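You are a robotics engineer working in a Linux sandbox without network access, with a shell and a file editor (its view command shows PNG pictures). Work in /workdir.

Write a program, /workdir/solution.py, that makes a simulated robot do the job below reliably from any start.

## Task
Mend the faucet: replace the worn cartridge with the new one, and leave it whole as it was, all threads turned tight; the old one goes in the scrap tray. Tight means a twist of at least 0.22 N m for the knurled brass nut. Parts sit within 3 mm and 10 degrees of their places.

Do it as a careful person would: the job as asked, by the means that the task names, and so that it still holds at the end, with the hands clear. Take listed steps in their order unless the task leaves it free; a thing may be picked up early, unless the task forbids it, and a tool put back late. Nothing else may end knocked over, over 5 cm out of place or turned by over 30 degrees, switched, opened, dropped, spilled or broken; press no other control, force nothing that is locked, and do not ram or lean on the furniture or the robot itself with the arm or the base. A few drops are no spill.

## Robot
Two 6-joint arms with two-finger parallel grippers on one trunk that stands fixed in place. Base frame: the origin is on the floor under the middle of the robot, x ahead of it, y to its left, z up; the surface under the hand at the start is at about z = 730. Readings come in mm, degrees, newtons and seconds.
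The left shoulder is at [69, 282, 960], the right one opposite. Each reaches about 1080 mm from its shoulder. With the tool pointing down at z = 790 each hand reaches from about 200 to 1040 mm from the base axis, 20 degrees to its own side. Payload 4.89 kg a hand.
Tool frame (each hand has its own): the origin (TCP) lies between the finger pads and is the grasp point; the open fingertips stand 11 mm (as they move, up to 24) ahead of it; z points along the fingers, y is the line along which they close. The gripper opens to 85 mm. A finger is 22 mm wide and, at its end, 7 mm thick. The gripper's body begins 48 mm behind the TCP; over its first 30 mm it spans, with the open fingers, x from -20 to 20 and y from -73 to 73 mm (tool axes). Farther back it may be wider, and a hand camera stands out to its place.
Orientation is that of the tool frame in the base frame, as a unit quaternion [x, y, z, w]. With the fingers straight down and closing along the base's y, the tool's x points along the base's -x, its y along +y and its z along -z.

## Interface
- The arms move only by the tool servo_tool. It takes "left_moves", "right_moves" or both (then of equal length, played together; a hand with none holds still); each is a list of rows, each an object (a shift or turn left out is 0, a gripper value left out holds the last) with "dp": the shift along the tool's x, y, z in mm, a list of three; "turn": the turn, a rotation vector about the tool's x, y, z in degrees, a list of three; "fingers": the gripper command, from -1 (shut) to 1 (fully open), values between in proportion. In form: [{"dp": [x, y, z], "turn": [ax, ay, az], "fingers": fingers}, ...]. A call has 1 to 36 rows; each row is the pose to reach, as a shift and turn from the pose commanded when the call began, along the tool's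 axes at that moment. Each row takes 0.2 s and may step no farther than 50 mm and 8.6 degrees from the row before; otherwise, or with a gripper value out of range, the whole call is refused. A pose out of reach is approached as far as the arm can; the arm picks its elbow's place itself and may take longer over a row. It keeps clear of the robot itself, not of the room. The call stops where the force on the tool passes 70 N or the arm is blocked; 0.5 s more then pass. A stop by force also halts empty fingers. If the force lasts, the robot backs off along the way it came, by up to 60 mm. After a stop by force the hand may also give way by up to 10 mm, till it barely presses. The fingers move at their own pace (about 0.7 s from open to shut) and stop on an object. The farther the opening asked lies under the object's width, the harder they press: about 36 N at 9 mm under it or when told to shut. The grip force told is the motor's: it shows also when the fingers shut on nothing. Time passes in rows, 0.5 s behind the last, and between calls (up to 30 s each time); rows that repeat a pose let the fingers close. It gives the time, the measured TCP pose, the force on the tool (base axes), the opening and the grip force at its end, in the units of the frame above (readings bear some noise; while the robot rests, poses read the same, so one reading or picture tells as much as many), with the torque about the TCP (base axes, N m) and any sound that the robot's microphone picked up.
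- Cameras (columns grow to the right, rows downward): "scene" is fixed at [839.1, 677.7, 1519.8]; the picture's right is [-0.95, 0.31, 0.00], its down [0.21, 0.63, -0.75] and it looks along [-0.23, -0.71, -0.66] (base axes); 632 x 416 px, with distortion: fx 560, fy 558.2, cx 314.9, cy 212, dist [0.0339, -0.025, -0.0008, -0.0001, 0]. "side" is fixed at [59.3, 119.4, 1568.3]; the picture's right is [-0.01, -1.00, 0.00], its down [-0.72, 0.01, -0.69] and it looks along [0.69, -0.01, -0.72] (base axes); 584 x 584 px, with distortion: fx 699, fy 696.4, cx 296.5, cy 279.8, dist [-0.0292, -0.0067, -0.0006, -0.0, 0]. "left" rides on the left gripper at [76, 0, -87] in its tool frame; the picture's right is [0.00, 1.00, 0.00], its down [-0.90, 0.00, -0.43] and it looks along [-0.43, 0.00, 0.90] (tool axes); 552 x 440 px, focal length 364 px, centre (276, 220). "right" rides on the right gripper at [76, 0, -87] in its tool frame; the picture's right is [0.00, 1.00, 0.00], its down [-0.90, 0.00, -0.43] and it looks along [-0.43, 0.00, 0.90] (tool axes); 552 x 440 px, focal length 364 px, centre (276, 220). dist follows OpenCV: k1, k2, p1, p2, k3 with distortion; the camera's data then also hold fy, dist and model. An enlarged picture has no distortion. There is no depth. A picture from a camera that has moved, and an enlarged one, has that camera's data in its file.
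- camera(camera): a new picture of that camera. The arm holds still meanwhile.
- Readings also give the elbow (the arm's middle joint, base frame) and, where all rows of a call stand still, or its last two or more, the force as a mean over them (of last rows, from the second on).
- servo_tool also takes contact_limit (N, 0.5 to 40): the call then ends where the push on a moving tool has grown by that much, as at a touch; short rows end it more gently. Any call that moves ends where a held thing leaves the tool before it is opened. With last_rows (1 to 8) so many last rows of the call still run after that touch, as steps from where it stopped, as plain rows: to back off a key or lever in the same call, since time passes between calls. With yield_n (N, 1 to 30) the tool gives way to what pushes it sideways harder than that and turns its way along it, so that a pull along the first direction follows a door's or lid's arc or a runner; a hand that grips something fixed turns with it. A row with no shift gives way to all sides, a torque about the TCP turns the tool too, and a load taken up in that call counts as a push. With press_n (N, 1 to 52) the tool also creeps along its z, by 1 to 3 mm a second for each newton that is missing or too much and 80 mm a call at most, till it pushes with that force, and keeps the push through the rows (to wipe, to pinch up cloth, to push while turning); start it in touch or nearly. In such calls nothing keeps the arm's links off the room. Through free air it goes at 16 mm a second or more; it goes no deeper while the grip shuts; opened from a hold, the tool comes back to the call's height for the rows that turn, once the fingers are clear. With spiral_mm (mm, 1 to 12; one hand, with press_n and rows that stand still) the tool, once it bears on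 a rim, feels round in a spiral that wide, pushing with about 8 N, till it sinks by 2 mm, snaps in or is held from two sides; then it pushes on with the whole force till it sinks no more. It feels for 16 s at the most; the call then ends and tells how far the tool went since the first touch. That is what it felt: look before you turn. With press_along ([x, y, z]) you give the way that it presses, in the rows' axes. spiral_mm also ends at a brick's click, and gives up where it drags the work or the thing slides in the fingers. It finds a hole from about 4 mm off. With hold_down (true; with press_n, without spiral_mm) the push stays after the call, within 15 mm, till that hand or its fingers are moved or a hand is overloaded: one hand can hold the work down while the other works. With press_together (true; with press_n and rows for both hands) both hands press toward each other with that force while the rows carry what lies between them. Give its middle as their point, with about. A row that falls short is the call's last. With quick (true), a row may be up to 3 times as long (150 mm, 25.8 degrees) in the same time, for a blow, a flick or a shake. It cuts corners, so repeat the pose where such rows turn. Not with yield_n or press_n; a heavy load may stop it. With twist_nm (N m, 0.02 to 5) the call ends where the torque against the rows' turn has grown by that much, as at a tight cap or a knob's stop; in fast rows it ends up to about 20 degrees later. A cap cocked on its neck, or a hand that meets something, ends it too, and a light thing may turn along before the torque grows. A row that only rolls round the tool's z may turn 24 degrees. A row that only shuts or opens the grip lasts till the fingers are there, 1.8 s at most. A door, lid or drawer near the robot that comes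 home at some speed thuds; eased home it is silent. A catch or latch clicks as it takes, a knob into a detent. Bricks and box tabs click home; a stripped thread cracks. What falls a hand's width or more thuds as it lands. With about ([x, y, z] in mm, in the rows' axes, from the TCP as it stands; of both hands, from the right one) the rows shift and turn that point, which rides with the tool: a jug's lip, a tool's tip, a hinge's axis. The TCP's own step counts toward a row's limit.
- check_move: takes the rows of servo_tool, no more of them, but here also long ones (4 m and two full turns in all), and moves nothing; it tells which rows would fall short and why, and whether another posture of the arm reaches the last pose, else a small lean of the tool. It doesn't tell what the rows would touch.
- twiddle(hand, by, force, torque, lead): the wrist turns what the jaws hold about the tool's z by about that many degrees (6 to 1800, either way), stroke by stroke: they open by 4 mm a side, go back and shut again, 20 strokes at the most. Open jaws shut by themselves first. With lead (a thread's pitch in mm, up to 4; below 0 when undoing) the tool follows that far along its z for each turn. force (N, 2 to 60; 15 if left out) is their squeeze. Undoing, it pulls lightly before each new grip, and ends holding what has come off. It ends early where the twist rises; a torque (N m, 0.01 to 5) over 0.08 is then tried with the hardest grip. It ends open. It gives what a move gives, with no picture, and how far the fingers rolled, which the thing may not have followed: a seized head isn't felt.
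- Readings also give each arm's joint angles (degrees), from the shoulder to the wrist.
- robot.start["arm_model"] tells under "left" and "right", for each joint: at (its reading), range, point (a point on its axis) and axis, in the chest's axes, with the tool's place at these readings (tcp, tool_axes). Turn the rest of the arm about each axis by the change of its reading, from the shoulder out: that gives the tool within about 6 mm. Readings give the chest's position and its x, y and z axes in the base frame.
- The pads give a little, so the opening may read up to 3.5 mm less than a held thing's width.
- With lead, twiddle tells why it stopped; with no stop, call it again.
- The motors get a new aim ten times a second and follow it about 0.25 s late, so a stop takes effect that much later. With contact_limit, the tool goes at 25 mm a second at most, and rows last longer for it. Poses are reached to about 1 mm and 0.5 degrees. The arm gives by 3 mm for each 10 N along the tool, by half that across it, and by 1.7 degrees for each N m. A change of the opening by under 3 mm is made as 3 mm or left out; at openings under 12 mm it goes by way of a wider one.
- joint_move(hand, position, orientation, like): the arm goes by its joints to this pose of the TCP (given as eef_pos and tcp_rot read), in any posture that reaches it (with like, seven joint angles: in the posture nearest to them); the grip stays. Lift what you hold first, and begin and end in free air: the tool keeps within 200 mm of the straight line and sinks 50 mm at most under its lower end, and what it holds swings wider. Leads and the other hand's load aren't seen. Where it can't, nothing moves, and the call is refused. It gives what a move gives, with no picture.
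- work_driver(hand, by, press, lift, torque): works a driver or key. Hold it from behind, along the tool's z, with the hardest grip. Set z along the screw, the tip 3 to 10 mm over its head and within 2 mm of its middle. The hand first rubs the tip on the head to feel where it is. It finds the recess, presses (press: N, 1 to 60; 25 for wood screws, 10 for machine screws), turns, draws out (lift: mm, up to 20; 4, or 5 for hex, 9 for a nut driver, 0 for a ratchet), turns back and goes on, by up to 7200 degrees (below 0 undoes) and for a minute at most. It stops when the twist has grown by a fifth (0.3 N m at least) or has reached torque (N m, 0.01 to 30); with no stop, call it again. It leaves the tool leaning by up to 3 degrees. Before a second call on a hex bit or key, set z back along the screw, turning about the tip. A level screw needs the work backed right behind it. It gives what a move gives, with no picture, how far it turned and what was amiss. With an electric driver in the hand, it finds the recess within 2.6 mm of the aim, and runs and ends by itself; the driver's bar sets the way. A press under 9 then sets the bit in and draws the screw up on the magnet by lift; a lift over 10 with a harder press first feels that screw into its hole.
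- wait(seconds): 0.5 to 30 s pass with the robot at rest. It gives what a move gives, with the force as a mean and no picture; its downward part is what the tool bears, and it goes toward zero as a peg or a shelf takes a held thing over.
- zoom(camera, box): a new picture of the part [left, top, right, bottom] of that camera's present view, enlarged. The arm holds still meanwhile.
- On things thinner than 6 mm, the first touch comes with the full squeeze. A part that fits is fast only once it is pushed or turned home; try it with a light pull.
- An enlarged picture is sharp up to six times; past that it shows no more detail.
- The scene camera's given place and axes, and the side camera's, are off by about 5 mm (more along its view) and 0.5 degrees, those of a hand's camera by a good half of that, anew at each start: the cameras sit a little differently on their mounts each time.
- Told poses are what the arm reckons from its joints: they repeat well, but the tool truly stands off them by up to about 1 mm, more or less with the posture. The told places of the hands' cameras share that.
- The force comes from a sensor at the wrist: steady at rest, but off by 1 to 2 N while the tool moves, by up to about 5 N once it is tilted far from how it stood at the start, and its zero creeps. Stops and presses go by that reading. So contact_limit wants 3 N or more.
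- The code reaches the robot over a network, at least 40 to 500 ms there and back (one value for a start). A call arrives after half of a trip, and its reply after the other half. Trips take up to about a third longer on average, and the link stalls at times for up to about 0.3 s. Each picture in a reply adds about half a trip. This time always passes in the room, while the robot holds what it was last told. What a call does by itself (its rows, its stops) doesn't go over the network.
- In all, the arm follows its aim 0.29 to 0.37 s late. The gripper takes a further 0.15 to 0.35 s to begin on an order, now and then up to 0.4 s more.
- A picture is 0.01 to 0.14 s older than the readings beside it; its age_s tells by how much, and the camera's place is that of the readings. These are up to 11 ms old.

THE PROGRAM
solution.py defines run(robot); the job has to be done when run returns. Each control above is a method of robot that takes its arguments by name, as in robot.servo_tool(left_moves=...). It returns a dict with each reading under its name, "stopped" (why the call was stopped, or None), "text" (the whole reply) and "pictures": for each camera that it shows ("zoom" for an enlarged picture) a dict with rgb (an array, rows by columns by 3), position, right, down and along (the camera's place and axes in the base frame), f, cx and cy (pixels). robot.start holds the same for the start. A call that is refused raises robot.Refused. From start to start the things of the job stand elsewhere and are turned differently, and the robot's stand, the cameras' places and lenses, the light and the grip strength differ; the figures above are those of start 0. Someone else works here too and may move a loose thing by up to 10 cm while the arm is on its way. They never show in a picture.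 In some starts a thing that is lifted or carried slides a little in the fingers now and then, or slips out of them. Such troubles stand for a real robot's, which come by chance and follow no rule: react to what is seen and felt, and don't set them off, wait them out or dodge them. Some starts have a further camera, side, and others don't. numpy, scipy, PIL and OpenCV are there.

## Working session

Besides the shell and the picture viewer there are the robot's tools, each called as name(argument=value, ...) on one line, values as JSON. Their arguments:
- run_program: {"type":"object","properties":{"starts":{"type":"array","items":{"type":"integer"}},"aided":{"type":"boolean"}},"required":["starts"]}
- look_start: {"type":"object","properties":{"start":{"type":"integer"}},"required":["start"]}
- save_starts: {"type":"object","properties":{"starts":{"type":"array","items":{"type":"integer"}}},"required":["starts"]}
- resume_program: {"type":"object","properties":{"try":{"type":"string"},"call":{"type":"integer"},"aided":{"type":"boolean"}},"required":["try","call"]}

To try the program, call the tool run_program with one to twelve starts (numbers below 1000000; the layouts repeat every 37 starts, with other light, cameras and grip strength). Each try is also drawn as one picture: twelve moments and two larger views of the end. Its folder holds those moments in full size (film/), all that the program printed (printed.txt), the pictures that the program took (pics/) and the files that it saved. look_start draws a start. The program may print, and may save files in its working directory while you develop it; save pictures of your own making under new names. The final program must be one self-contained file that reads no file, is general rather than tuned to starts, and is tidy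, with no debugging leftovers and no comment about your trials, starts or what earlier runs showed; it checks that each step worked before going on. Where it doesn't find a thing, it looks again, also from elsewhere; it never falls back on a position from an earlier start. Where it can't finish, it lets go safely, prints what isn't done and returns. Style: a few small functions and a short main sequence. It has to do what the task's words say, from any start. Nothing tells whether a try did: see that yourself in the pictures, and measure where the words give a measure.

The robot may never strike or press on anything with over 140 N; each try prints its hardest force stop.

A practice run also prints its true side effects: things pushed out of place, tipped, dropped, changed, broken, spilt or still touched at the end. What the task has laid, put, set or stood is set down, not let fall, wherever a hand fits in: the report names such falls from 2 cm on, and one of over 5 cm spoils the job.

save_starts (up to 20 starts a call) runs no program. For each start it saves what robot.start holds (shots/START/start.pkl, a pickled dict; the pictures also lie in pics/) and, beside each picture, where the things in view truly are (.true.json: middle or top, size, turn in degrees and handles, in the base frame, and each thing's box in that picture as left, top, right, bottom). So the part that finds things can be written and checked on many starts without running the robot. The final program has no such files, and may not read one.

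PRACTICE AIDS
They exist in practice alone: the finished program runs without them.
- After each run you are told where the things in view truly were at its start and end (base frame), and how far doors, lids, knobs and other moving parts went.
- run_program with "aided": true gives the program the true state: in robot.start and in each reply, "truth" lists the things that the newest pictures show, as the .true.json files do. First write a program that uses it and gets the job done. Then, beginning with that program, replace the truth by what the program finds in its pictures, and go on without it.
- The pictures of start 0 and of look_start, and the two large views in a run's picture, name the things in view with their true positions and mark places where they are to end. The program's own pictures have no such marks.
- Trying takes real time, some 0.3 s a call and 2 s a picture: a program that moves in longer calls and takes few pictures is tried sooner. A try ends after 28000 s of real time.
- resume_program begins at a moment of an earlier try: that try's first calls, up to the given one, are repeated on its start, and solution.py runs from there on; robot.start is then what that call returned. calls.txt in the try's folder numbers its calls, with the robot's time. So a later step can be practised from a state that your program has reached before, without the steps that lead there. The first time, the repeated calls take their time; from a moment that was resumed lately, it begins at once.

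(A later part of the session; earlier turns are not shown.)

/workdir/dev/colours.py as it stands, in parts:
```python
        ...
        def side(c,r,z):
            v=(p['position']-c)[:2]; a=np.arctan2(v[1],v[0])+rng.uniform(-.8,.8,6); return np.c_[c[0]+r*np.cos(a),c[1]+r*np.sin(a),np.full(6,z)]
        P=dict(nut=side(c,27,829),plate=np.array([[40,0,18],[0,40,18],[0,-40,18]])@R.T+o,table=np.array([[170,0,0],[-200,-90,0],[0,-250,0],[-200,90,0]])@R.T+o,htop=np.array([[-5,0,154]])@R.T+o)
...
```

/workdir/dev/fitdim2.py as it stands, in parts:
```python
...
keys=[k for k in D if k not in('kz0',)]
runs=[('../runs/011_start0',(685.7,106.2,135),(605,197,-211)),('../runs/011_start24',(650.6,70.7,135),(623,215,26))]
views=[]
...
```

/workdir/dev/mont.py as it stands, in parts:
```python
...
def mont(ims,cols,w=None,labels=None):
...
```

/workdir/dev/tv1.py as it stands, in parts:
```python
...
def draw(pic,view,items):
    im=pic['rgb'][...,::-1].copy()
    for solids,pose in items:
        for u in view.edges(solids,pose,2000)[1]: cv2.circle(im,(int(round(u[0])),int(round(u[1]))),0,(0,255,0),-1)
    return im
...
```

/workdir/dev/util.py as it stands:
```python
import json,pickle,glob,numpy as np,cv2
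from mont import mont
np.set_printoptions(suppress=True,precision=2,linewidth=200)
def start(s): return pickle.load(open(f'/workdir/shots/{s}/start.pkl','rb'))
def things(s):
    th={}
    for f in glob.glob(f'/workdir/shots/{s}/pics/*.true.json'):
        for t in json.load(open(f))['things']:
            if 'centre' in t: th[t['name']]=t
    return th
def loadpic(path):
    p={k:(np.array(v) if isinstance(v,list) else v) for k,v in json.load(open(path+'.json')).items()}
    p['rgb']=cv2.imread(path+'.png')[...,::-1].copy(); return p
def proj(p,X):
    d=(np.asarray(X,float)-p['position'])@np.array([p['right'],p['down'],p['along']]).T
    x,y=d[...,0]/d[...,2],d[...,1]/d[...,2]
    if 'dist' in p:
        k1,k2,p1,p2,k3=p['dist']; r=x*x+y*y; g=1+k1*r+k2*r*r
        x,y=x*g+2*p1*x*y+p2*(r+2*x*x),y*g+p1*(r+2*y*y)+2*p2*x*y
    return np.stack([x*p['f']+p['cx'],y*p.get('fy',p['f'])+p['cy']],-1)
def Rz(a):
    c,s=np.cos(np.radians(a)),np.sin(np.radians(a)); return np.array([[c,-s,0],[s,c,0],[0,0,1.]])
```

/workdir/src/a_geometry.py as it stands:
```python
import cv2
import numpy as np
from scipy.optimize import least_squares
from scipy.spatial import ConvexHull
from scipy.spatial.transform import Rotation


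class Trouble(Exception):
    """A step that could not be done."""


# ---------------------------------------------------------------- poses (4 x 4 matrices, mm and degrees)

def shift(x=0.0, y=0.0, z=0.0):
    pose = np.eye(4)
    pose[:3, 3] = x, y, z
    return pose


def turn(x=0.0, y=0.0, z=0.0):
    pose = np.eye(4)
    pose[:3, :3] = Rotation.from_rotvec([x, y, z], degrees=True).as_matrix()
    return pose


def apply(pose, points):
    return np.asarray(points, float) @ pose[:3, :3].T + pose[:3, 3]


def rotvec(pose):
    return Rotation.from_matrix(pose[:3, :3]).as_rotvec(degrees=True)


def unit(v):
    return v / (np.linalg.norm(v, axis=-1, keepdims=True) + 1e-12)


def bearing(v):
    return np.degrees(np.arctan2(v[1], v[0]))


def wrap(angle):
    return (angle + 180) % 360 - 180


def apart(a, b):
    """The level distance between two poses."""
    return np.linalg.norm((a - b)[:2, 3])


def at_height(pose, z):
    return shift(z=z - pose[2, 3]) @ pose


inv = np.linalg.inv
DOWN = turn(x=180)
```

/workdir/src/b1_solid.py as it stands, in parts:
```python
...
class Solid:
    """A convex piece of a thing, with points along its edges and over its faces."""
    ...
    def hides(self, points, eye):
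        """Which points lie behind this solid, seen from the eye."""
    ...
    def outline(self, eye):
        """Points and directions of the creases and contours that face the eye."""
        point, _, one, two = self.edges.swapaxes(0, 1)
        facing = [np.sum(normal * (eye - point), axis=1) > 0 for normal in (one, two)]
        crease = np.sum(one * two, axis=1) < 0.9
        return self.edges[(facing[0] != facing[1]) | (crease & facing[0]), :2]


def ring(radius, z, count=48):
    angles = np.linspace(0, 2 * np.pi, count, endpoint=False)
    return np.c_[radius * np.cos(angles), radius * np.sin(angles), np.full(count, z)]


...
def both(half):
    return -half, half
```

View /workdir/dev/m1.png

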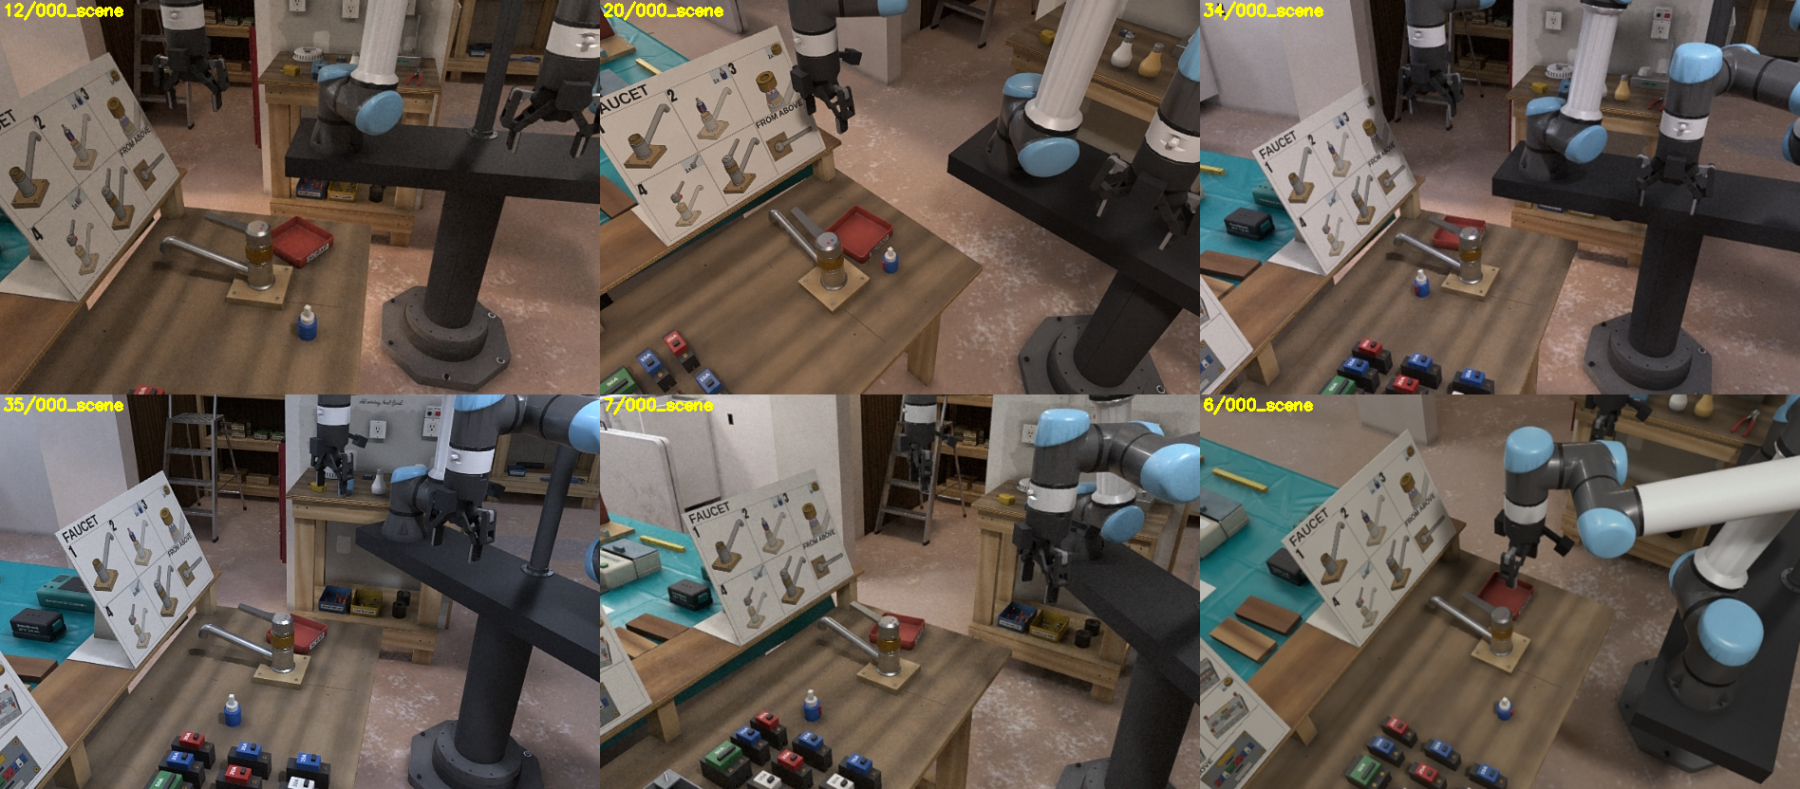

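```bash
cd /workdir; cat > src/b2_parts.py <<'E'


# ---------------------------------------------------------------- the things, each with its origin under its middle
# z is up; x points to the faucet's front, where the slot for the cartridge's key is.

TABLE = 730


def cartridge(body, stem):
    return [Solid(body, ring(16, 0), ring(17.5, 1.5), ring(17.5, 36)),
            Solid(stem, ring(12, 36), ring(12, 48)),
            Solid(stem, box(both(4.5), both(4.5), (48, 69))),
            Solid("red", box((17, 20.5), both(3.5), (14, 35)), [(17, 0, 10), (20.5, 0, 10)])]


NEW, WORN = cartridge("blue", "pale"), cartridge("drab", None)
NUT = [Solid("brass", ring(27, 0), ring(27, 28.5)),
       Solid(None, ring(13.5, 28.5), ring(13.5, 28.6)), Solid(None, ring(21.5, -0.1), ring(21.5, 0))]
HANDLE = [Solid(None, ring(24, 0), ring(24, 32.6), ring(19, 37.7)),
          Solid("pale", box([-20], both(11), (24.3, 33.2)), box([-100], both(8), (45.6, 54.5))),
          Solid("blue", box((5.5, 10.5), (2.5, 7.5), (37.7, 37.8))),
          Solid("red", box((5.5, 10.5), (-7.5, -2.5), (37.7, 37.8)))]
BODY = [Solid(None, box(both(54.8), both(54.8), (0, 18.5))),
        Solid(None, ring(24.8, 18.5), ring(24.8, 86)),
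        Solid(None, *[apply(shift(x, 0, z) @ turn(y=108), ring(11, 0, 16)) for x, z in ((-24, 44), (-178, 96))]),
        *[Solid("pale", ring(3.5, 18.5, 16) + corner, ring(3.5, 19.5, 16) + corner)
          for corner in box(both(43.3), both(43.3), [0])]]
TRAY = [Solid("red", box(both(55), both(55), (0, 4))),
        *[Solid("red", apply(turn(z=a), box((55, 57), both(52), [0])), apply(turn(z=a), box((57, 60), both(55), [30])))
          for a in (0, 90, 180, 270)]]
LEAFLET = [Solid(None, box((-235, -500), (-700, 260), (0, 115)), box((-325, -500), (-700, 260), [410]))]
SEAT = {"cartridge": 76, "nut": 87, "handle": 116.4}


def raised(solids, z):
    return [Solid(solid.paint, solid.corners + (0, 0, z)) for solid in solids]


FAUCET = BODY + raised(NUT, SEAT["nut"]) + raised(HANDLE, SEAT["handle"])


@cache
def gripper(gap):
    """The two fingers, their links, the gripper's body and its camera, in the tool frame."""
    tip, half = np.interp(gap, (10, 54, 85), (24, 19.5, 11)), gap / 2
    finger = np.vstack([box(both(11), (half, half + 7), [tip]), box(both(11), (half, half + 13), [tip - 38])])
    link = np.vstack([box(both(14), (half + 2, half + 30), [tip - 38]), box(both(20), (12, 62 + gap / 8), [-70])])
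    return [*[Solid(None, piece * (1, side, 1)) for piece in (finger, link) for side in (1, -1)],
            Solid(None, box(both(20), both(40), [-48]), ring(40, -90, 12), ring(40, -200, 12)),
            Solid(None, box((-55, 97), both(16), (-82, -115)))]
E
sed -i '1i from functools import cache\n' src/a_geometry.py
cat > src/b3_vision.py <<'E'


# ---------------------------------------------------------------- seeing

def ramp(value, low, high):
    return np.clip((value - low) / (high - low), 0, 1)


def sample(image, pixels):
    u, v = pixels.reshape(-1, pixels.shape[-2], 2).astype("f4").transpose(2, 0, 1)
    return cv2.remap(image, u, v, cv2.INTER_LINEAR).reshape(pixels.shape[:-1] + image.shape[2:])


def paints(smooth):
    """How much each pixel looks like each paint, from 0 to 1."""
    warm, green = -np.diff(np.log(smooth + 8)).transpose(2, 0, 1)
    red, blue = ramp(warm - 0.6 * green, 0.2, 0.35), ramp(-warm - green, 0.05, 0.35)
    pale = ramp(np.median(warm + green) - warm - green, 0.04, 0.16) * ramp(smooth[..., 1], 50, 80) * (1 - blue)
    return {"red": red, "blue": blue, "brass": ramp(green - 0.5 * warm, 0.25, 0.4), "pale": pale,
            "drab": (1 - red) * (1 - blue) * (1 - pale)}


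class View:
    """A picture with its camera, as maps of edges and paints. `screens` are (solids, pose) that may hide things."""

    def __init__(self, picture, mount=np.eye(4), screens=()):
        rgb, self.f, self.screens = picture["rgb"], picture["f"], list(screens)
        self.centre = np.array([picture["cx"], picture["cy"]]) - 0.5
        if "dist" in picture:
            lens, plain = (np.array([[self.f, 0, self.centre[0]], [0, fy, self.centre[1]], [0, 0, 1]])
                           for fy in (picture["fy"], self.f))
            rgb = cv2.undistort(rgb, lens, np.array(picture["dist"]), None, plain)
        self.size = np.array(rgb.shape[1::-1])
        self.pose = np.eye(4)
        self.pose[:3] = np.column_stack([picture[key] for key in ("right", "down", "along", "position")])
        self.pose = self.pose @ mount
        smooth = cv2.GaussianBlur(rgb.astype("f4"), (0, 0), 0.9)
        self.paints = paints(smooth)
        dy, dx = self.slopes = np.gradient(np.log(smooth + 30), axis=(0, 1))
        spin = np.dstack([np.sum(dx * dx - dy * dy, axis=2), np.sum(2 * dx * dy, axis=2)])
        self.grain = spin / (np.sum(dx * dx + dy * dy, axis=2, keepdims=True) + 0.025 ** 2)

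    def project(self, points, mount=np.eye(4)):
        local = apply(inv(self.pose @ mount), points)
        return self.centre + self.f * local[..., :2] / np.maximum(local[..., 2:], 1)

    def scale(self, point):
        """Pixels to the millimetre at that point."""
        return self.f / max(apply(inv(self.pose), point)[2], 50)

    def ground(self, pixel, z):
        ray = self.pose[:3, :3] @ np.r_[(pixel - self.centre) / self.f, 1]
        return self.pose[:3, 3] + ray * (z - self.pose[2, 3]) / min(ray[2], -0.01)

    def shows(self, points, solids=(), pose=np.eye(4)):
        """Which points of a thing at this pose are in the picture and not hidden."""
        points = apply(pose, points)
        pixels = self.project(points)
        seen = np.all((pixels > 3) & (pixels < self.size - 4), axis=1)
        for pieces, place in [(solids, pose), *self.screens]:
            local, eye = apply(inv(place), points), apply(inv(place), self.pose[:3, 3])
            for piece in pieces:
                seen[seen] = ~piece.hides(local[seen], eye)
        return seen

    def edges(self, solids, pose, most):
        """Points on the thing's visible edges, their pixels, and the edges' normals in the picture."""
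        edges = np.vstack([solid.outline(apply(inv(pose), self.pose[:3, 3])) for solid in solids])
        edges = edges[::len(edges) // most + 1]
        points, ways = edges[self.shows(edges[:, 0], solids, pose)].swapaxes(0, 1)
        pixels = self.project(apply(pose, points))
        return points, pixels, unit(self.project(apply(pose, points + 0.1 * ways)) - pixels)[:, ::-1] * (1, -1)

    def patches(self, solids, pose):
        """Each of the thing's paints, with the visible points that bear it."""
        for paint in self.paints:
            skin = [solid.skin for solid in solids if solid.paint == paint]
            if skin:
                skin = np.vstack(skin)[::len(skin)]
                skin = skin[self.shows(skin, solids, pose)]
                if len(skin) > 5:
                    yield paint, apply(pose, skin)

    def blobs(self, paint, z, least, most):
        """Places at height z of the patches of this paint whose area in square millimetres is in the range."""
        _, _, stats, middles = cv2.connectedComponentsWithStats((self.paints[paint] > 0.5).astype("u1"))
        places = [self.ground(middle, z) for middle in middles[1:]]
        return [place for place, area in zip(places, stats[1:, 4]) if least < area / self.scale(place) ** 2 < most]


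def search(solids, poses, view, radius):
    """These poses, each slid by up to `radius` over the table to where it matches best, as (score, pose), best first."""
    steps = np.linspace(-radius, radius, 15)
    slides = box(steps, steps, [0])[:, None]
    blur = max(0.6 * (steps[1] - steps[0]) * view.scale(poses[0][:3, 3]), 1)
    grain = cv2.GaussianBlur(view.grain, (0, 0), blur) * max(blur / 1.5, 1) ** 0.5
    found = []
    for pose in poses:
        points, _, normals = view.edges(solids, pose, 200)
        if len(points) > 15:
            spin = np.c_[normals[:, 0] ** 2 - normals[:, 1] ** 2, 2 * normals[:, 0] * normals[:, 1]]
            score = np.sum(sample(grain, view.project(apply(pose, points) + slides)) * spin, axis=(1, 2))
            score /= len(points) + 20
            for paint, patch in view.patches(solids, pose):
                score += 0.2 * (sample(view.paints[paint], view.project(patch + slides)).mean(axis=1) - 0.4)
            found.append((score.max(), shift(*slides[score.argmax(), 0]) @ pose))
    return sorted(found, key=lambda item: -item[0])


def matches(solids, pose, view, reach):
    """Pairs points on the thing's edges with the picture's best edge within `reach` millimetres."""
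    points, pixels, normals = view.edges(solids, pose, 600)
    if not len(points):
        return points, pixels, normals, 0
    steps = np.linspace(-1, 1, 21)
    line = pixels[:, None] + normals[:, None] * steps[:, None] * max(reach * view.scale(apply(pose, points[0])), 1.8)
    dy, dx = (sample(slope, line) for slope in view.slopes)
    nx, ny = normals.T[:, :, None, None]
    across, along = np.linalg.norm([nx * dx + ny * dy, ny * dx - nx * dy], axis=3)
    peak = np.pad((across[:, 1:-1] >= across[:, :-2]) & (across[:, 1:-1] > across[:, 2:]), ((0, 0), (1, 1)))
    worth = np.sqrt(across) * (1 - 0.5 * steps ** 2) * (peak & (across > 0.012) & (across > 1.7 * along))
    good = worth.max(axis=1) > 0
    return points[good], line[good, worth[good].argmax(axis=1)], normals[good], len(points)


def nudge(values):
    return shift(*values[:3]) @ turn(*values[3:])


def refine(solids, pose, views, play, axes=np.eye(4), mount_play=(0,) * 6, reaches=(4, 2.5, 1.5, 1, 0.7)):
    """Fits the thing's edges to the pictures; returns its pose and the correction of the camera's mount.

    `play` is how far it may shift along the axes, turn about them, and spin about its own axis.
    """
    play = np.r_[play, mount_play]
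    free, values, mounted = play > 0, np.zeros(13), np.eye(4)
    frame = axes.copy()
    frame[:3, 3] = apply(pose, (0, 0, 20))

    def unpack(x):
        values[free] = x * play[free]
        return frame @ nudge(values[:6]) @ inv(frame) @ pose @ turn(z=values[6]), nudge(values[7:])

    def errors(x):
        fitted, mount = unpack(x)
        return np.concatenate([x] + [
            np.sum((view.project(apply(fitted, points), inv(mounted) @ mount) - pixels) * normals, axis=1)
            / max(view.scale(pose[:3, 3]) * reach / 3, 0.6) for view, (points, pixels, normals, _) in zip(views, pairs)])

    x = np.zeros(free.sum())
    for reach in reaches:
        pairs = [matches(solids, unpack(x)[0], view, reach) for view in views]
        x = least_squares(errors, x, loss="cauchy", max_nfev=5).x
        for view in views:
            view.pose = view.pose @ inv(mounted) @ unpack(x)[1]
        mounted = unpack(x)[1]
    return unpack(x)


def likeness(solids, pose, views):
    """From 0 to 1, how well the pictures bear out the thing at this pose."""
    pairs = [matches(solids, pose, view, 0.8) for view in views]
    edges = sum(len(pair[0]) for pair in pairs) / (sum(pair[3] for pair in pairs) + 20)
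    painted = [sample(view.paints[paint], view.project(patch)).mean() for view in views
               for paint, patch in view.patches(solids, pose) if paint != "pale"]
    return edges * (0.3 + 0.7 * np.mean(painted or [0.7]))
E
cat > dev/tv2.py <<'E'
from tv1 import *
import glob,pickle
CAM=np.eye(4); CAM[:3]=np.array([[0,1,0],[-0.9028,0,-0.43],[-0.43,0,0.9028],[76,0,-87]]).T
for run,f in (('011_start0',(686,106,135)),('011_start24',(651,71,135))):
    fs=sorted(glob.glob(f'../runs/{run}/pics/*zoom.png'))[:8]
    for sel in ([0,1,2,3,4,5,6,7],[0,3,4,7],[1,2,5,6],[0,2,4,6]):
      for d in ((0,0,0),(4,-3,3)):
        vs=[]
        for k in sel:
            p=loadpic(fs[k][:-4]); v=View(p); v.screens=[(gripper(85)[:4],v.pose@inv(CAM))]; vs.append(v)
        t0=time.time()
        P,M=refine(FAUCET,shift(f[0]+d[0],f[1]+d[1],730)@turn(z=f[2]+d[2]),vs,(10,10,0,0,0,10,0),mount_play=(4,4,4,.4,.4,.4),reaches=(8,6,4,2.5,1.5,1,.7))
        print(run,sel,P[:3,3],f'{bearing(P[:,0]):.2f}',M[:3,3],rotvec(M),f'{likeness(FAUCET,P,vs):.2f} {time.time()-t0:.1f}s')
    if run=='011_start0': M0,F0=M,P
ims=[]
for fn,gap,solids,G in [('004_start0/pics/030_left',48,HANDLE,shift(z=22)@DOWN),('007_start0/pics/110_left',9,NEW,shift(z=75)@DOWN),('007_start0/pics/089_left',9,WORN,shift(z=75)@DOWN),('008_start0/pics/141_left',54,NUT,shift(z=25)@DOWN),('010_start0/pics/249_left',48,HANDLE,shift(z=22)@DOWN),('006_start0/pics/073_left',85,None,None)]:
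    p=loadpic('../runs/'+fn); v=View(p); tool=v.pose@inv(CAM); v.pose=v.pose@M0
    items=[(gripper(gap),tool)]
    im=draw(p,v,items); v.screens=items
    if solids:
        P,_=refine(solids,tool@inv(G),[v],(5,.3,5,.3,8,3,0),tool)
        e=inv(tool)@P@G; print(fn,e[:3,3],rotvec(e),likeness(solids,P,[v]))
        for u in v.edges(solids,P,2000)[1]: cv2.circle(im,(int(round(u[0])),int(round(u[1]))),0,(255,0,255),-1)
    ims.append(im)
cv2.imwrite('m1.png',mont(ims,3))
E
cd dev; python3 tv2.py
```

```text
011_start0 [0, 1, 2, 3, 4, 5, 6, 7] [686.82 105.65 730.  ] 135.13 [-1.12  0.    4.86] [-0.2   0.16  0.03] 0.84 0.4s
011_start0 [0, 1, 2, 3, 4, 5, 6, 7] [686.83 105.65 730.  ] 135.13 [-1.12  0.    4.85] [-0.2   0.16  0.03] 0.84 0.4s
011_start0 [0, 3, 4, 7] [686.74 105.59 730.  ] 134.98 [-1.07  0.33  4.78] [-0.09  0.14  0.14] 0.80 0.2s
011_start0 [0, 3, 4, 7] [686.74 105.59 730.  ] 134.97 [-1.06  0.33  4.78] [-0.09  0.14  0.15] 0.80 0.2s
011_start0 [1, 2, 5, 6] [686.91 105.64 730.  ] 135.28 [-1.5   0.11  4.97] [-0.15  0.26 -0.08] 0.85 0.2s
011_start0 [1, 2, 5, 6] [686.91 105.64 730.  ] 135.29 [-1.5   0.11  4.97] [-0.15  0.26 -0.08] 0.85 0.2s
011_start0 [0, 2, 4, 6] [686.74 105.69 730.  ] 135.25 [-1.46  0.48  4.83] [-0.01  0.28 -0.11] 0.83 0.2s
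011_start0 [0, 2, 4, 6] [686.73 105.69 730.  ] 135.25 [-1.45  0.5   4.84] [-0.    0.28 -0.12] 0.83 0.2s
011_start24 [0, 1, 2, 3, 4, 5, 6, 7] [651.34  70.78 730.  ] 134.99 [-4.52  1.41  2.93] [-0.05  0.23  0.14] 0.82 0.4s
011_start24 [0, 1, 2, 3, 4, 5, 6, 7] [651.34  70.78 730.  ] 134.99 [-4.52  1.41  2.93] [-0.05  0.23  0.14] 0.82 0.4s
011_start24 [0, 3, 4, 7] [651.43  70.81 730.  ] 134.59 [-4.18  1.66  2.59] [0.06 0.07 0.46] 0.81 0.2s
011_start24 [0, 3, 4, 7] [651.43  70.81 730.  ] 134.60 [-4.21  1.65  2.61] [0.06 0.08 0.45] 0.81 0.2s
011_start24 [1, 2, 5, 6] [651.3   70.79 730.  ] 134.92 [-4.3   1.21  2.77] [-0.12  0.18  0.2 ] 0.84 0.2s
011_start24 [1, 2, 5, 6] [651.3   70.79 730.  ] 134.91 [-4.3   1.19  2.77] [-0.13  0.18  0.21] 0.84 0.2s
011_start24 [0, 2, 4, 6] [651.48  70.81 730.  ] 134.76 [-4.26  1.21  2.56] [-0.12  0.13  0.34] 0.82 0.2s
011_start24 [0, 2, 4, 6] [651.48  70.81 730.  ] 134.76 [-4.27  1.22  2.56] [-0.12  0.13  0.34] 0.82 0.2s
004_start0/pics/030_left [ 0. -0.  0.] [-0.  0.  0.] 0.0
007_start0/pics/110_left [ 0. -0.  0.] [ 0. -0.  0.] 0.0
007_start0/pics/089_left [-0.  0.  0.] [-0. -0.  0.] 0.0
008_start0/pics/141_left [-0. -0.  0.] [ 0. -0. -0.] 0.0
010_start0/pics/249_left [0. 0. 0.] [-0.  0.  0.] 0.0
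```

View /workdir/dev/m1.png

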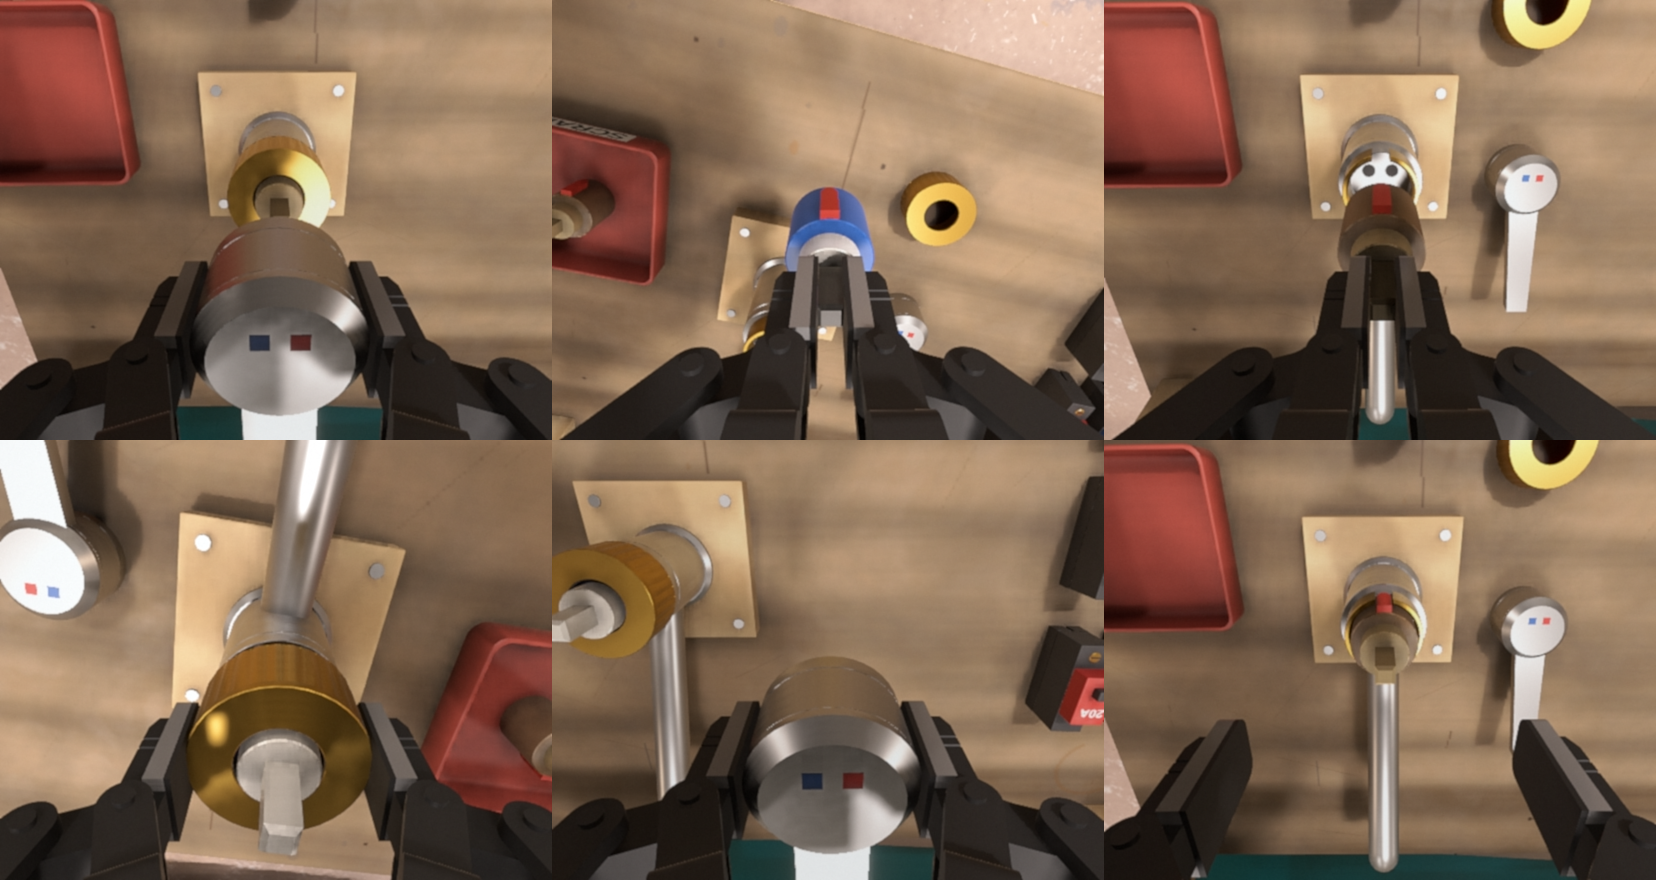

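```bash
cd /workdir/dev; sed -i 's/items=\[(gripper(gap),tool)\]/items=[(gripper(gap)[:4],tool)]/' tv2.py; python3 tv2.py | tail -5
```

```text
004_start0/pics/030_left [0.51 0.09 0.1 ] [ 0.11  0.44 -0.41] 0.72297084
007_start0/pics/110_left [-0.98 -0.11 -0.26] [-0.02 -0.92 -0.77] 0.8031846
007_start0/pics/089_left [-1.42 -0.11  2.33] [-0.02  0.37  0.06] 0.8230689
008_start0/pics/141_left [-0.33  0.08  3.26] [ 0.22 -0.94 -0.79] 0.6942714
010_start0/pics/249_left [0.5  0.14 0.6 ] [ 0.45  0.23 -0.35] 0.80058414
```

View /workdir/dev/m1.png

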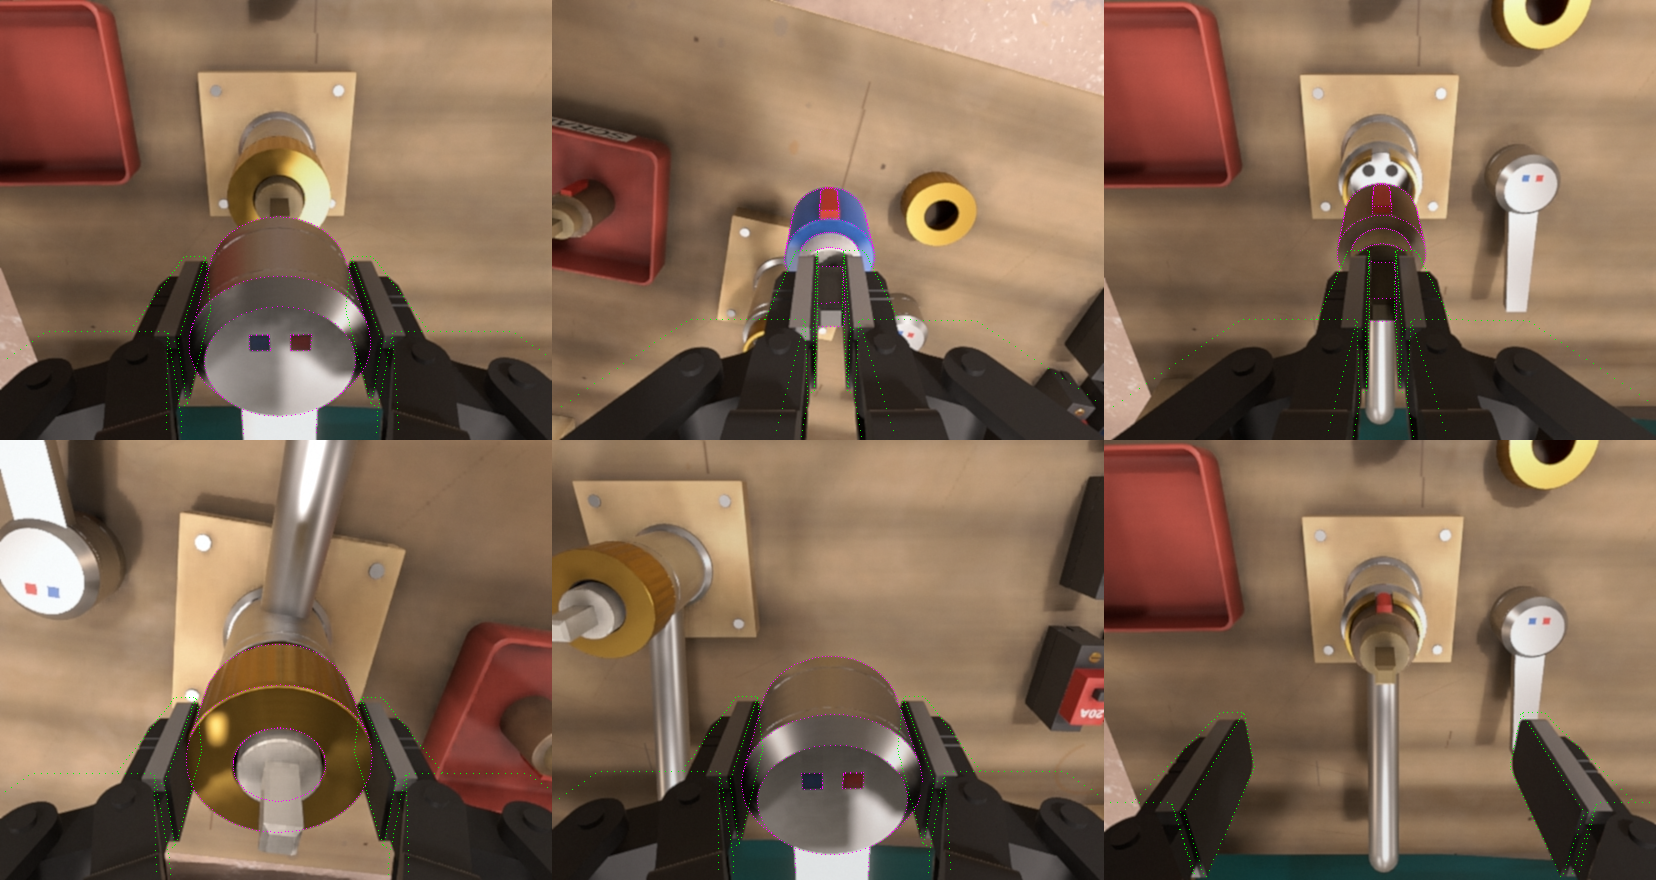

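```bash
cd /workdir; tail -32 dev/e7.py | cut -c1-220; echo ----; cut -c1-230 runs/010_start0/printed.txt | head -130
```

```text
def run(robot):
    T=robot.truth
    a=Hand(robot,'left'); b=Hand(robot,'right')
    n=T['knurled brass nut']; F=shift(*n['centre'][:2],730)@turn(z=n['yaw']-90)
    n=T['new cartridge']; C=shift(*n['centre'][:2],730)@turn(z=n['yaw']-90)
    CAM=np.eye(4); CAM[:3]=np.array([[0,1,0],[-0.9028,0,-0.43],[-0.43,0,0.9028],[76,0,-87]]).T
    def snap(X,size):
        cam=a.pose@CAM; d=apply(inv(cam),X); u=d[:2]/d[2]*364+[276,220]; w=size/d[2]*364/2
        robot.zoom(camera='left',box=[int(max(0,u[0]-w*1.25)),int(max(0,u[1]-w)),int(min(552,u[0]+w*1.25)),int(min(440,u[1]+w))])
    b.go(at_height(b.pose,1200)); b.go(shift(350,-400,1200)@turn(z=180)@DOWN)
    a.go(at_height(F,1000)@DOWN)
    print(a.posture(a.pose)[:3],a.reading('joint angles'))
    for yaw,z,dx,dy in [(0,930,0,0),(0,1010,-20,50),(90,930,20,0),(90,1010,0,-50),(-90,930,-20,0),(-90,1010,0,50),(160,930,0,0),(160,1010,20,-40)]:
        g=at_height(F,z)@turn(z=yaw)@DOWN@shift(dx,dy)
        if not a.reaches(g): print('skip',yaw); continue
        a.go(g); robot.tag='cal'; snap(apply(F,[0,0,140]),110); robot.camera(camera='left')
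        print(a.posture(a.pose)[:3],a.reading('joint angles'))
    a.go(at_height(F,1000)@DOWN)
    for P,h,size,yaw,pitch,back in [(F,90,260,90,35,170),(F,120,110,90,35,130),(F,120,110,0,35,130),(C,35,90,0,35,110),(C,35,90,-60,35,110),(C,35,90,0,0,110)]:
        g=P@shift(z=h)@turn(z=yaw)@turn(y=pitch)@DOWN@shift(z=-back)
        if not a.reaches(g): print('skip',yaw,pitch,a.posture(g)[:3]); continue
        a.go(at_height(g,1010)); a.go(g); robot.tag='side'; snap(apply(P,[0,0,h]),size)
        print(a.posture(a.pose)[:3],a.reading('joint angles'))
        a.go(at_height(g,1010))
    # the other gripper seen from the side
    a.go(shift(450,300,1100)@turn(z=90)@turn(y=55)@DOWN)
    b.go(shift(450,-150,950)@turn(z=180)@DOWN)
    robot.tag='grip'; robot.camera(camera='left'); b.open(10); robot.camera(camera='left')
    b.go(shift(450,-150,950)@turn(z=90)@DOWN); robot.camera(camera='left'); b.open(85); robot.camera(camera='left')
----
move    t=339 p=[688.9 249.5 930.9] e=[-0.4  0.2  0.9] yaw=135.2 F=[-0.1 -0.3  0.4] Tz=0.01 gap=76.4 gf=0.1 q7=-41.6 
move    t=341 p=[689.4 249.  790.4] e=[ 0.1 -0.3  0.4] yaw=135.2 F=[-0.1 -0.2  0.7] Tz=0.02 gap=76.4 gf=0.0 q7=-41.5 
move    t=342 p=[690.1 249.1 755.2] e=[ 0.8 -0.2  0.2] yaw=135.2 F=[-0.5 -0.1  0.6] Tz=0.02 gap=76.4 gf=0.1 q7=-41.5 
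grip    t=344 p=[689.8 249.1 755.4] e=[ 0.5 -0.2  0.4] yaw=135.2 F=[ 0.1 -0.5  0.3] Tz=0.03 gap=54.0 gf=34.7 q7=-41.5 
move    t=346 p=[689.4 249.1 930.2] e=[ 0.1 -0.2  0.2] yaw=135.2 F=[-0.2 -0.3 -2.4] Tz=0.0 gap=54.0 gf=35.7 q7=-41.5 
   TRUE knurled brass nut ([689.0, 249.0, 919.0], -18.0, 0, [905.0, 933.0])
move    t=348 p=[685.2 106.7 930.1] e=[-0.4  0.3  0.1] yaw=135.2 F=[ 0.2 -0.1 -1.8] Tz=0.01 gap=53.5 gf=34.4 q7=-29.3 
move    t=349 p=[685.7 106.5 905.4] e=[0.1 0.1 0.4] yaw=135.2 F=[ 0.6 -0.3 -1.1] Tz=0.03 gap=53.5 gf=35.0 q7=-29.3 
move    t=354 p=[686.1 106.2 847.8] e=[ 0.5 -0.2 12.8] yaw=135.2 F=[ 0.  -0.7  1.1] Tz=0.01 gap=53.5 gf=34.7 q7=-29.3 ['stopped in row 23 (left hand): the force on the tool changed by as much as was asked; the commanded pose now l
grip    t=356 p=[686.1 106.2 847.9] e=[0.  0.  0.1] yaw=135.2 F=[-0.1 -0.4  0.9] Tz=0.02 gap=68.0 gf=0.1 q7=-29.3 
   TRUE knurled brass nut ([686.0, 106.0, 836.0], -22.0, 0, [822.0, 850.0])
move    t=357 p=[685.2 106.8 846.8] e=[-0.4  0.4 -0.2] yaw=135.2 F=[ 0.6 -0.5  1.1] Tz=0.01 gap=68.0 gf=0.0 q7=-29.3 
roll    t=359 p=[685.3 106.9 847. ] e=[-0.3  0.5  0. ] yaw=-35.4 F=[ 0.2 -0.5  0.1] Tz=0.02 gap=68.0 gf=0.1 q7=160.2 
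grip    t=361 p=[685.3 107.1 847. ] e=[-0.3  0.7  0. ] yaw=-35.5 F=[ 0.3 -0.4  0. ] Tz=0.01 gap=52.4 gf=35.7 q7=160.1 
pre     t=362 p=[685.4 107.1 847. ] e=[-0.2  0.7  1.5] yaw=-35.5 F=[ 0.  -0.3  2.7] Tz=0.0 gap=52.4 gf=35.9 q7=160.1 
roll    t=367 p=[685.5 106.6 845.5] e=[-0.1  0.2  1.3] yaw=4.6 F=[-0.5  0.   4.7] Tz=0.05 gap=52.4 gf=35.5 q7=-159.8 
   TRUE knurled brass nut ([686.0, 106.0, 835.0], 19.0, 0, [821.0, 849.0])
grip    t=369 p=[685.5 106.6 845.5] e=[-0.1  0.2  1.3] yaw=4.5 F=[ 0.1 -0.5  0.1] Tz=0.02 gap=67.5 gf=0.1 q7=-159.9 
roll    t=373 p=[685.4 106.5 845.6] e=[-0.2  0.1 -0.1] yaw=-35.5 F=[-0.6 -0.5  0.2] Tz=0.02 gap=67.5 gf=0.0 q7=160.2 
grip    t=375 p=[685.6 106.8 845.8] e=[-0.   0.4  0.1] yaw=-35.5 F=[-0.7 -0.5  0.3] Tz=0.03 gap=53.5 gf=35.7 q7=160.1 
pre     t=376 p=[685.6 106.8 845.7] e=[-0.   0.4  1.5] yaw=-35.5 F=[-1.6 -0.3  4.4] Tz=0.01 gap=53.5 gf=35.5 q7=160.1 
roll    t=380 p=[685.5 106.7 844.4] e=[-0.1  0.3  1.6] yaw=4.6 F=[-1.1  0.1  4.9] Tz=0.06 gap=53.5 gf=35.7 q7=-159.8 
   TRUE knurled brass nut ([686.0, 106.0, 833.0], 58.0, 0, [819.0, 847.0])
grip    t=382 p=[685.5 106.7 844.4] e=[-0.1  0.3  1.6] yaw=4.5 F=[-0.2 -0.1  0.4] Tz=0.03 gap=68.0 gf=0.1 q7=-159.9 
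roll    t=386 p=[685.6 106.7 844.4] e=[-0.   0.3  0.1] yaw=-35.6 F=[ 0.1 -0.8  0.4] Tz=0.02 gap=68.0 gf=0.1 q7=160.0 
grip    t=388 p=[685.7 106.9 844.3] e=[ 0.1  0.5 -0. ] yaw=-35.7 F=[0.6 0.2 0.2] Tz=0.05 gap=53.5 gf=36.2 q7=159.9 
pre     t=389 p=[685.7 106.9 844.2] e=[0.1 0.5 1.4] yaw=-35.7 F=[-0.4  0.   2.9] Tz=-0.01 gap=53.5 gf=35.4 q7=159.9 
roll    t=393 p=[685.9 106.5 842.9] e=[0.3 0.1 1.4] yaw=74.5 F=[ 1.8 -0.3  5.3] Tz=0.04 gap=53.5 gf=35.9 q7=-90.0 
   TRUE knurled brass nut ([686.0, 106.0, 832.0], 169.0, 0, [818.0, 846.0])
grip    t=395 p=[685.8 106.5 842.7] e=[0.2 0.1 1.2] yaw=74.2 F=[0.1 0.3 0.8] Tz=0.02 gap=68.3 gf=0.0 q7=-90.2 
roll    t=398 p=[685.3 106.6 842.5] e=[-0.3  0.2 -0.5] yaw=-35.4 F=[-0.3 -0.4 -0.5] Tz=0.02 gap=68.3 gf=0.0 q7=160.2 
grip    t=400 p=[685.5 106.8 842.7] e=[-0.1  0.4 -0.3] yaw=-35.5 F=[ 1.1  0.1 -0.3] Tz=0.06 gap=53.5 gf=35.5 q7=160.1 
[(-40.5, 0.05), (-45.6, 0.02), (-50.6, -0.02), (-55.4, 0.06), (-60.5, 0.02), (-65.5, 0.03), (-70.7, 0.03), (-75.6, 0.04), (-80.7, 0.05), (-85.5, 0.04), (-90.6, 0.05), (-95.4, 0.05), (-100.6, 0.04), (-105.5, 0.01), (-110.4, 0.06), 
   TRUE knurled brass nut ([686.0, 106.0, 831.0], -32.0, 0, [817.0, 845.0])
grip    t=495 p=[685.5 105.7 843.2] e=[-0.1 -0.7  0.2] yaw=67.4 F=[ 0.6 -0.7  0.1] Tz=0.02 gap=85.1 gf=0.0 q7=-97.0 
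move    t=496 p=[684.8 106.1 929.8] e=[-0.8 -0.3 -0.2] yaw=67.4 F=[ 0.4 -0.7  0.1] Tz=0.01 gap=85.1 gf=0.1 q7=-96.9 
roll    t=498 p=[684.8 106.3 929.8] e=[-0.8 -0.1 -0.2] yaw=135.2 F=[ 0.3 -0.5  0.1] Tz=0.02 gap=85.1 gf=0.1 q7=-29.1 
move    t=498 p=[684.8 106.2 929.8] e=[-0.8 -0.2 -0.2] yaw=135.0 F=[ 0.4 -0.3  0.1] Tz=0.01 gap=85.1 gf=0.1 q7=-29.2 
move    t=500 p=[779.1 169.9 930.5] e=[-0.5  0.1  0.5] yaw=135.0 F=[-1.1 -0.8  0. ] Tz=0.02 gap=85.1 gf=0.1 q7=-35.9 
move    t=502 p=[779.6 169.3 789.8] e=[ 0.  -0.5 -0.2] yaw=135.0 F=[ 0.6 -0.4  0.4] Tz=0.03 gap=85.1 gf=0.1 q7=-35.8 
move    t=503 p=[779.8 169.3 752.4] e=[ 0.2 -0.5  0.4] yaw=135.0 F=[ 0.6 -0.8  0. ] Tz=0.03 gap=85.1 gf=0.1 q7=-35.8 
grip    t=505 p=[779.7 169.3 752.3] e=[ 0.1 -0.5  0.3] yaw=135.0 F=[-0.2 -0.7  0.4] Tz=0.03 gap=47.9 gf=35.3 q7=-35.8 
move    t=507 p=[779.1 169.5 930.5] e=[-0.5 -0.3  0.5] yaw=135.0 F=[ 0.  -0.6 -1.5] Tz=0.02 gap=47.9 gf=35.9 q7=-35.8 
   TRUE faucet handle ([806.0, 143.0, 936.0], -135.0, 0, [908.0, 963.0])
move    t=509 p=[685.1 106.3 929.5] e=[-0.5 -0.1 -0.5] yaw=135.0 F=[ 0.7 -0.1 -1. ] Tz=0.02 gap=47.9 gf=35.0 q7=-29.3 
move    t=510 p=[684.8 106.3 905.2] e=[-0.8 -0.1  0.2] yaw=135.0 F=[ 0.8 -0.6 -0.8] Tz=0.01 gap=47.9 gf=35.6 q7=-29.3 
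   TRUE faucet handle ([712.0, 79.0, 908.0], -135.0, 3, [877.0, 939.0])
move    t=513 p=[685.8 105.4 885.1] e=[ 0.2 -1.  25.1] yaw=135.0 F=[ 3.2 -2.8 -2.9] Tz=-0.01 gap=47.9 gf=35.3 q7=-29.3 ['stopped in row 13 (left hand): the force on the tool changed by as much as was asked; the commanded pose now 
   TRUE faucet handle ([713.0, 78.0, 888.0], -135.0, 3, [857.0, 918.0])
push    t=514 p=[685.8 105.5 885.1] e=[-0.   0.1  2. ] yaw=135.0 F=[ 3.2 -4.  -0.3] Tz=-0.01 gap=47.9 gf=35.5 q7=-29.3 
push    t=516 p=[685.8 105.8 883.1] e=[-0.   0.4  2. ] yaw=135.0 F=[ 3.5 -4.   0. ] Tz=-0.01 gap=47.9 gf=35.0 q7=-29.3 
push    t=517 p=[685.7 105.5 881.2] e=[-0.1  0.1  2.1] yaw=135.0 F=[ 3.3 -1.9  0.5] Tz=-0.01 gap=47.9 gf=35.7 q7=-29.3 
push    t=518 p=[685.8 105.5 879.6] e=[-0.   0.1  2.5] yaw=135.0 F=[ 3.6 -3.8  1. ] Tz=0.0 gap=47.9 gf=35.5 q7=-29.3 
push    t=519 p=[685.7 105.7 877.5] e=[-0.2  0.3  2.4] yaw=135.0 F=[ 3.7 -3.5  1.1] Tz=-0.01 gap=47.9 gf=35.3 q7=-29.3 
push    t=520 p=[685.9 105.6 875.3] e=[0.  0.2 2.2] yaw=135.0 F=[ 3.5 -3.7  0.7] Tz=0.0 gap=47.9 gf=35.9 q7=-29.3 
push    t=521 p=[685.8 105.5 873.6] e=[-0.1  0.1  2.5] yaw=135.0 F=[ 3.1 -2.2  0. ] Tz=0.0 gap=47.9 gf=35.5 q7=-29.3 
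push    t=522 p=[686.  105.5 871.2] e=[0.1 0.1 2.1] yaw=135.0 F=[ 3.7 -2.3  0. ] Tz=0.01 gap=47.9 gf=34.9 q7=-29.3 
move    t=523 p=[686.1 105.6 872.2] e=[0.1 0.1 1. ] yaw=135.0 F=[ 3.8 -2.3 -2.8] Tz=0.01 gap=47.9 gf=35.3 q7=-29.3 
pull    t=524 p=[685.9 105.6 872.8] e=[-0.1  0.1  0.4] yaw=135.0 F=[ 4.1 -2.4 -3.7] Tz=-0.01 gap=47.9 gf=35.7 q7=-29.3 
pull    t=525 p=[685.9 105.5 873.2] e=[-0.1  0.  -0.4] yaw=135.0 F=[ 3.8 -4.8 -4.1] Tz=-0.01 gap=47.9 gf=35.1 q7=-29.3 
move    t=526 p=[685.9 105.5 873.3] e=[0.  0.  0.1] yaw=135.0 F=[ 3.9 -4.7 -4.2] Tz=-0.01 gap=47.9 gf=35.6 q7=-29.3 
grip    t=528 p=[685.9 105.4 873.5] e=[ 0.  -0.1  0.3] yaw=135.0 F=[ 0.  -0.6  0.4] Tz=0.02 gap=85.1 gf=0.1 q7=-29.4 
move    t=529 p=[685.3 106.7 931.5] e=[-0.3  0.3  1.5] yaw=135.0 F=[ 0.9 -0.3 -0.1] Tz=0.0 gap=85.1 gf=0.0 q7=-29.4 
   TRUE faucet handle ([713.0, 79.0, 875.0], -135.0, 0, [847.0, 903.0])
```

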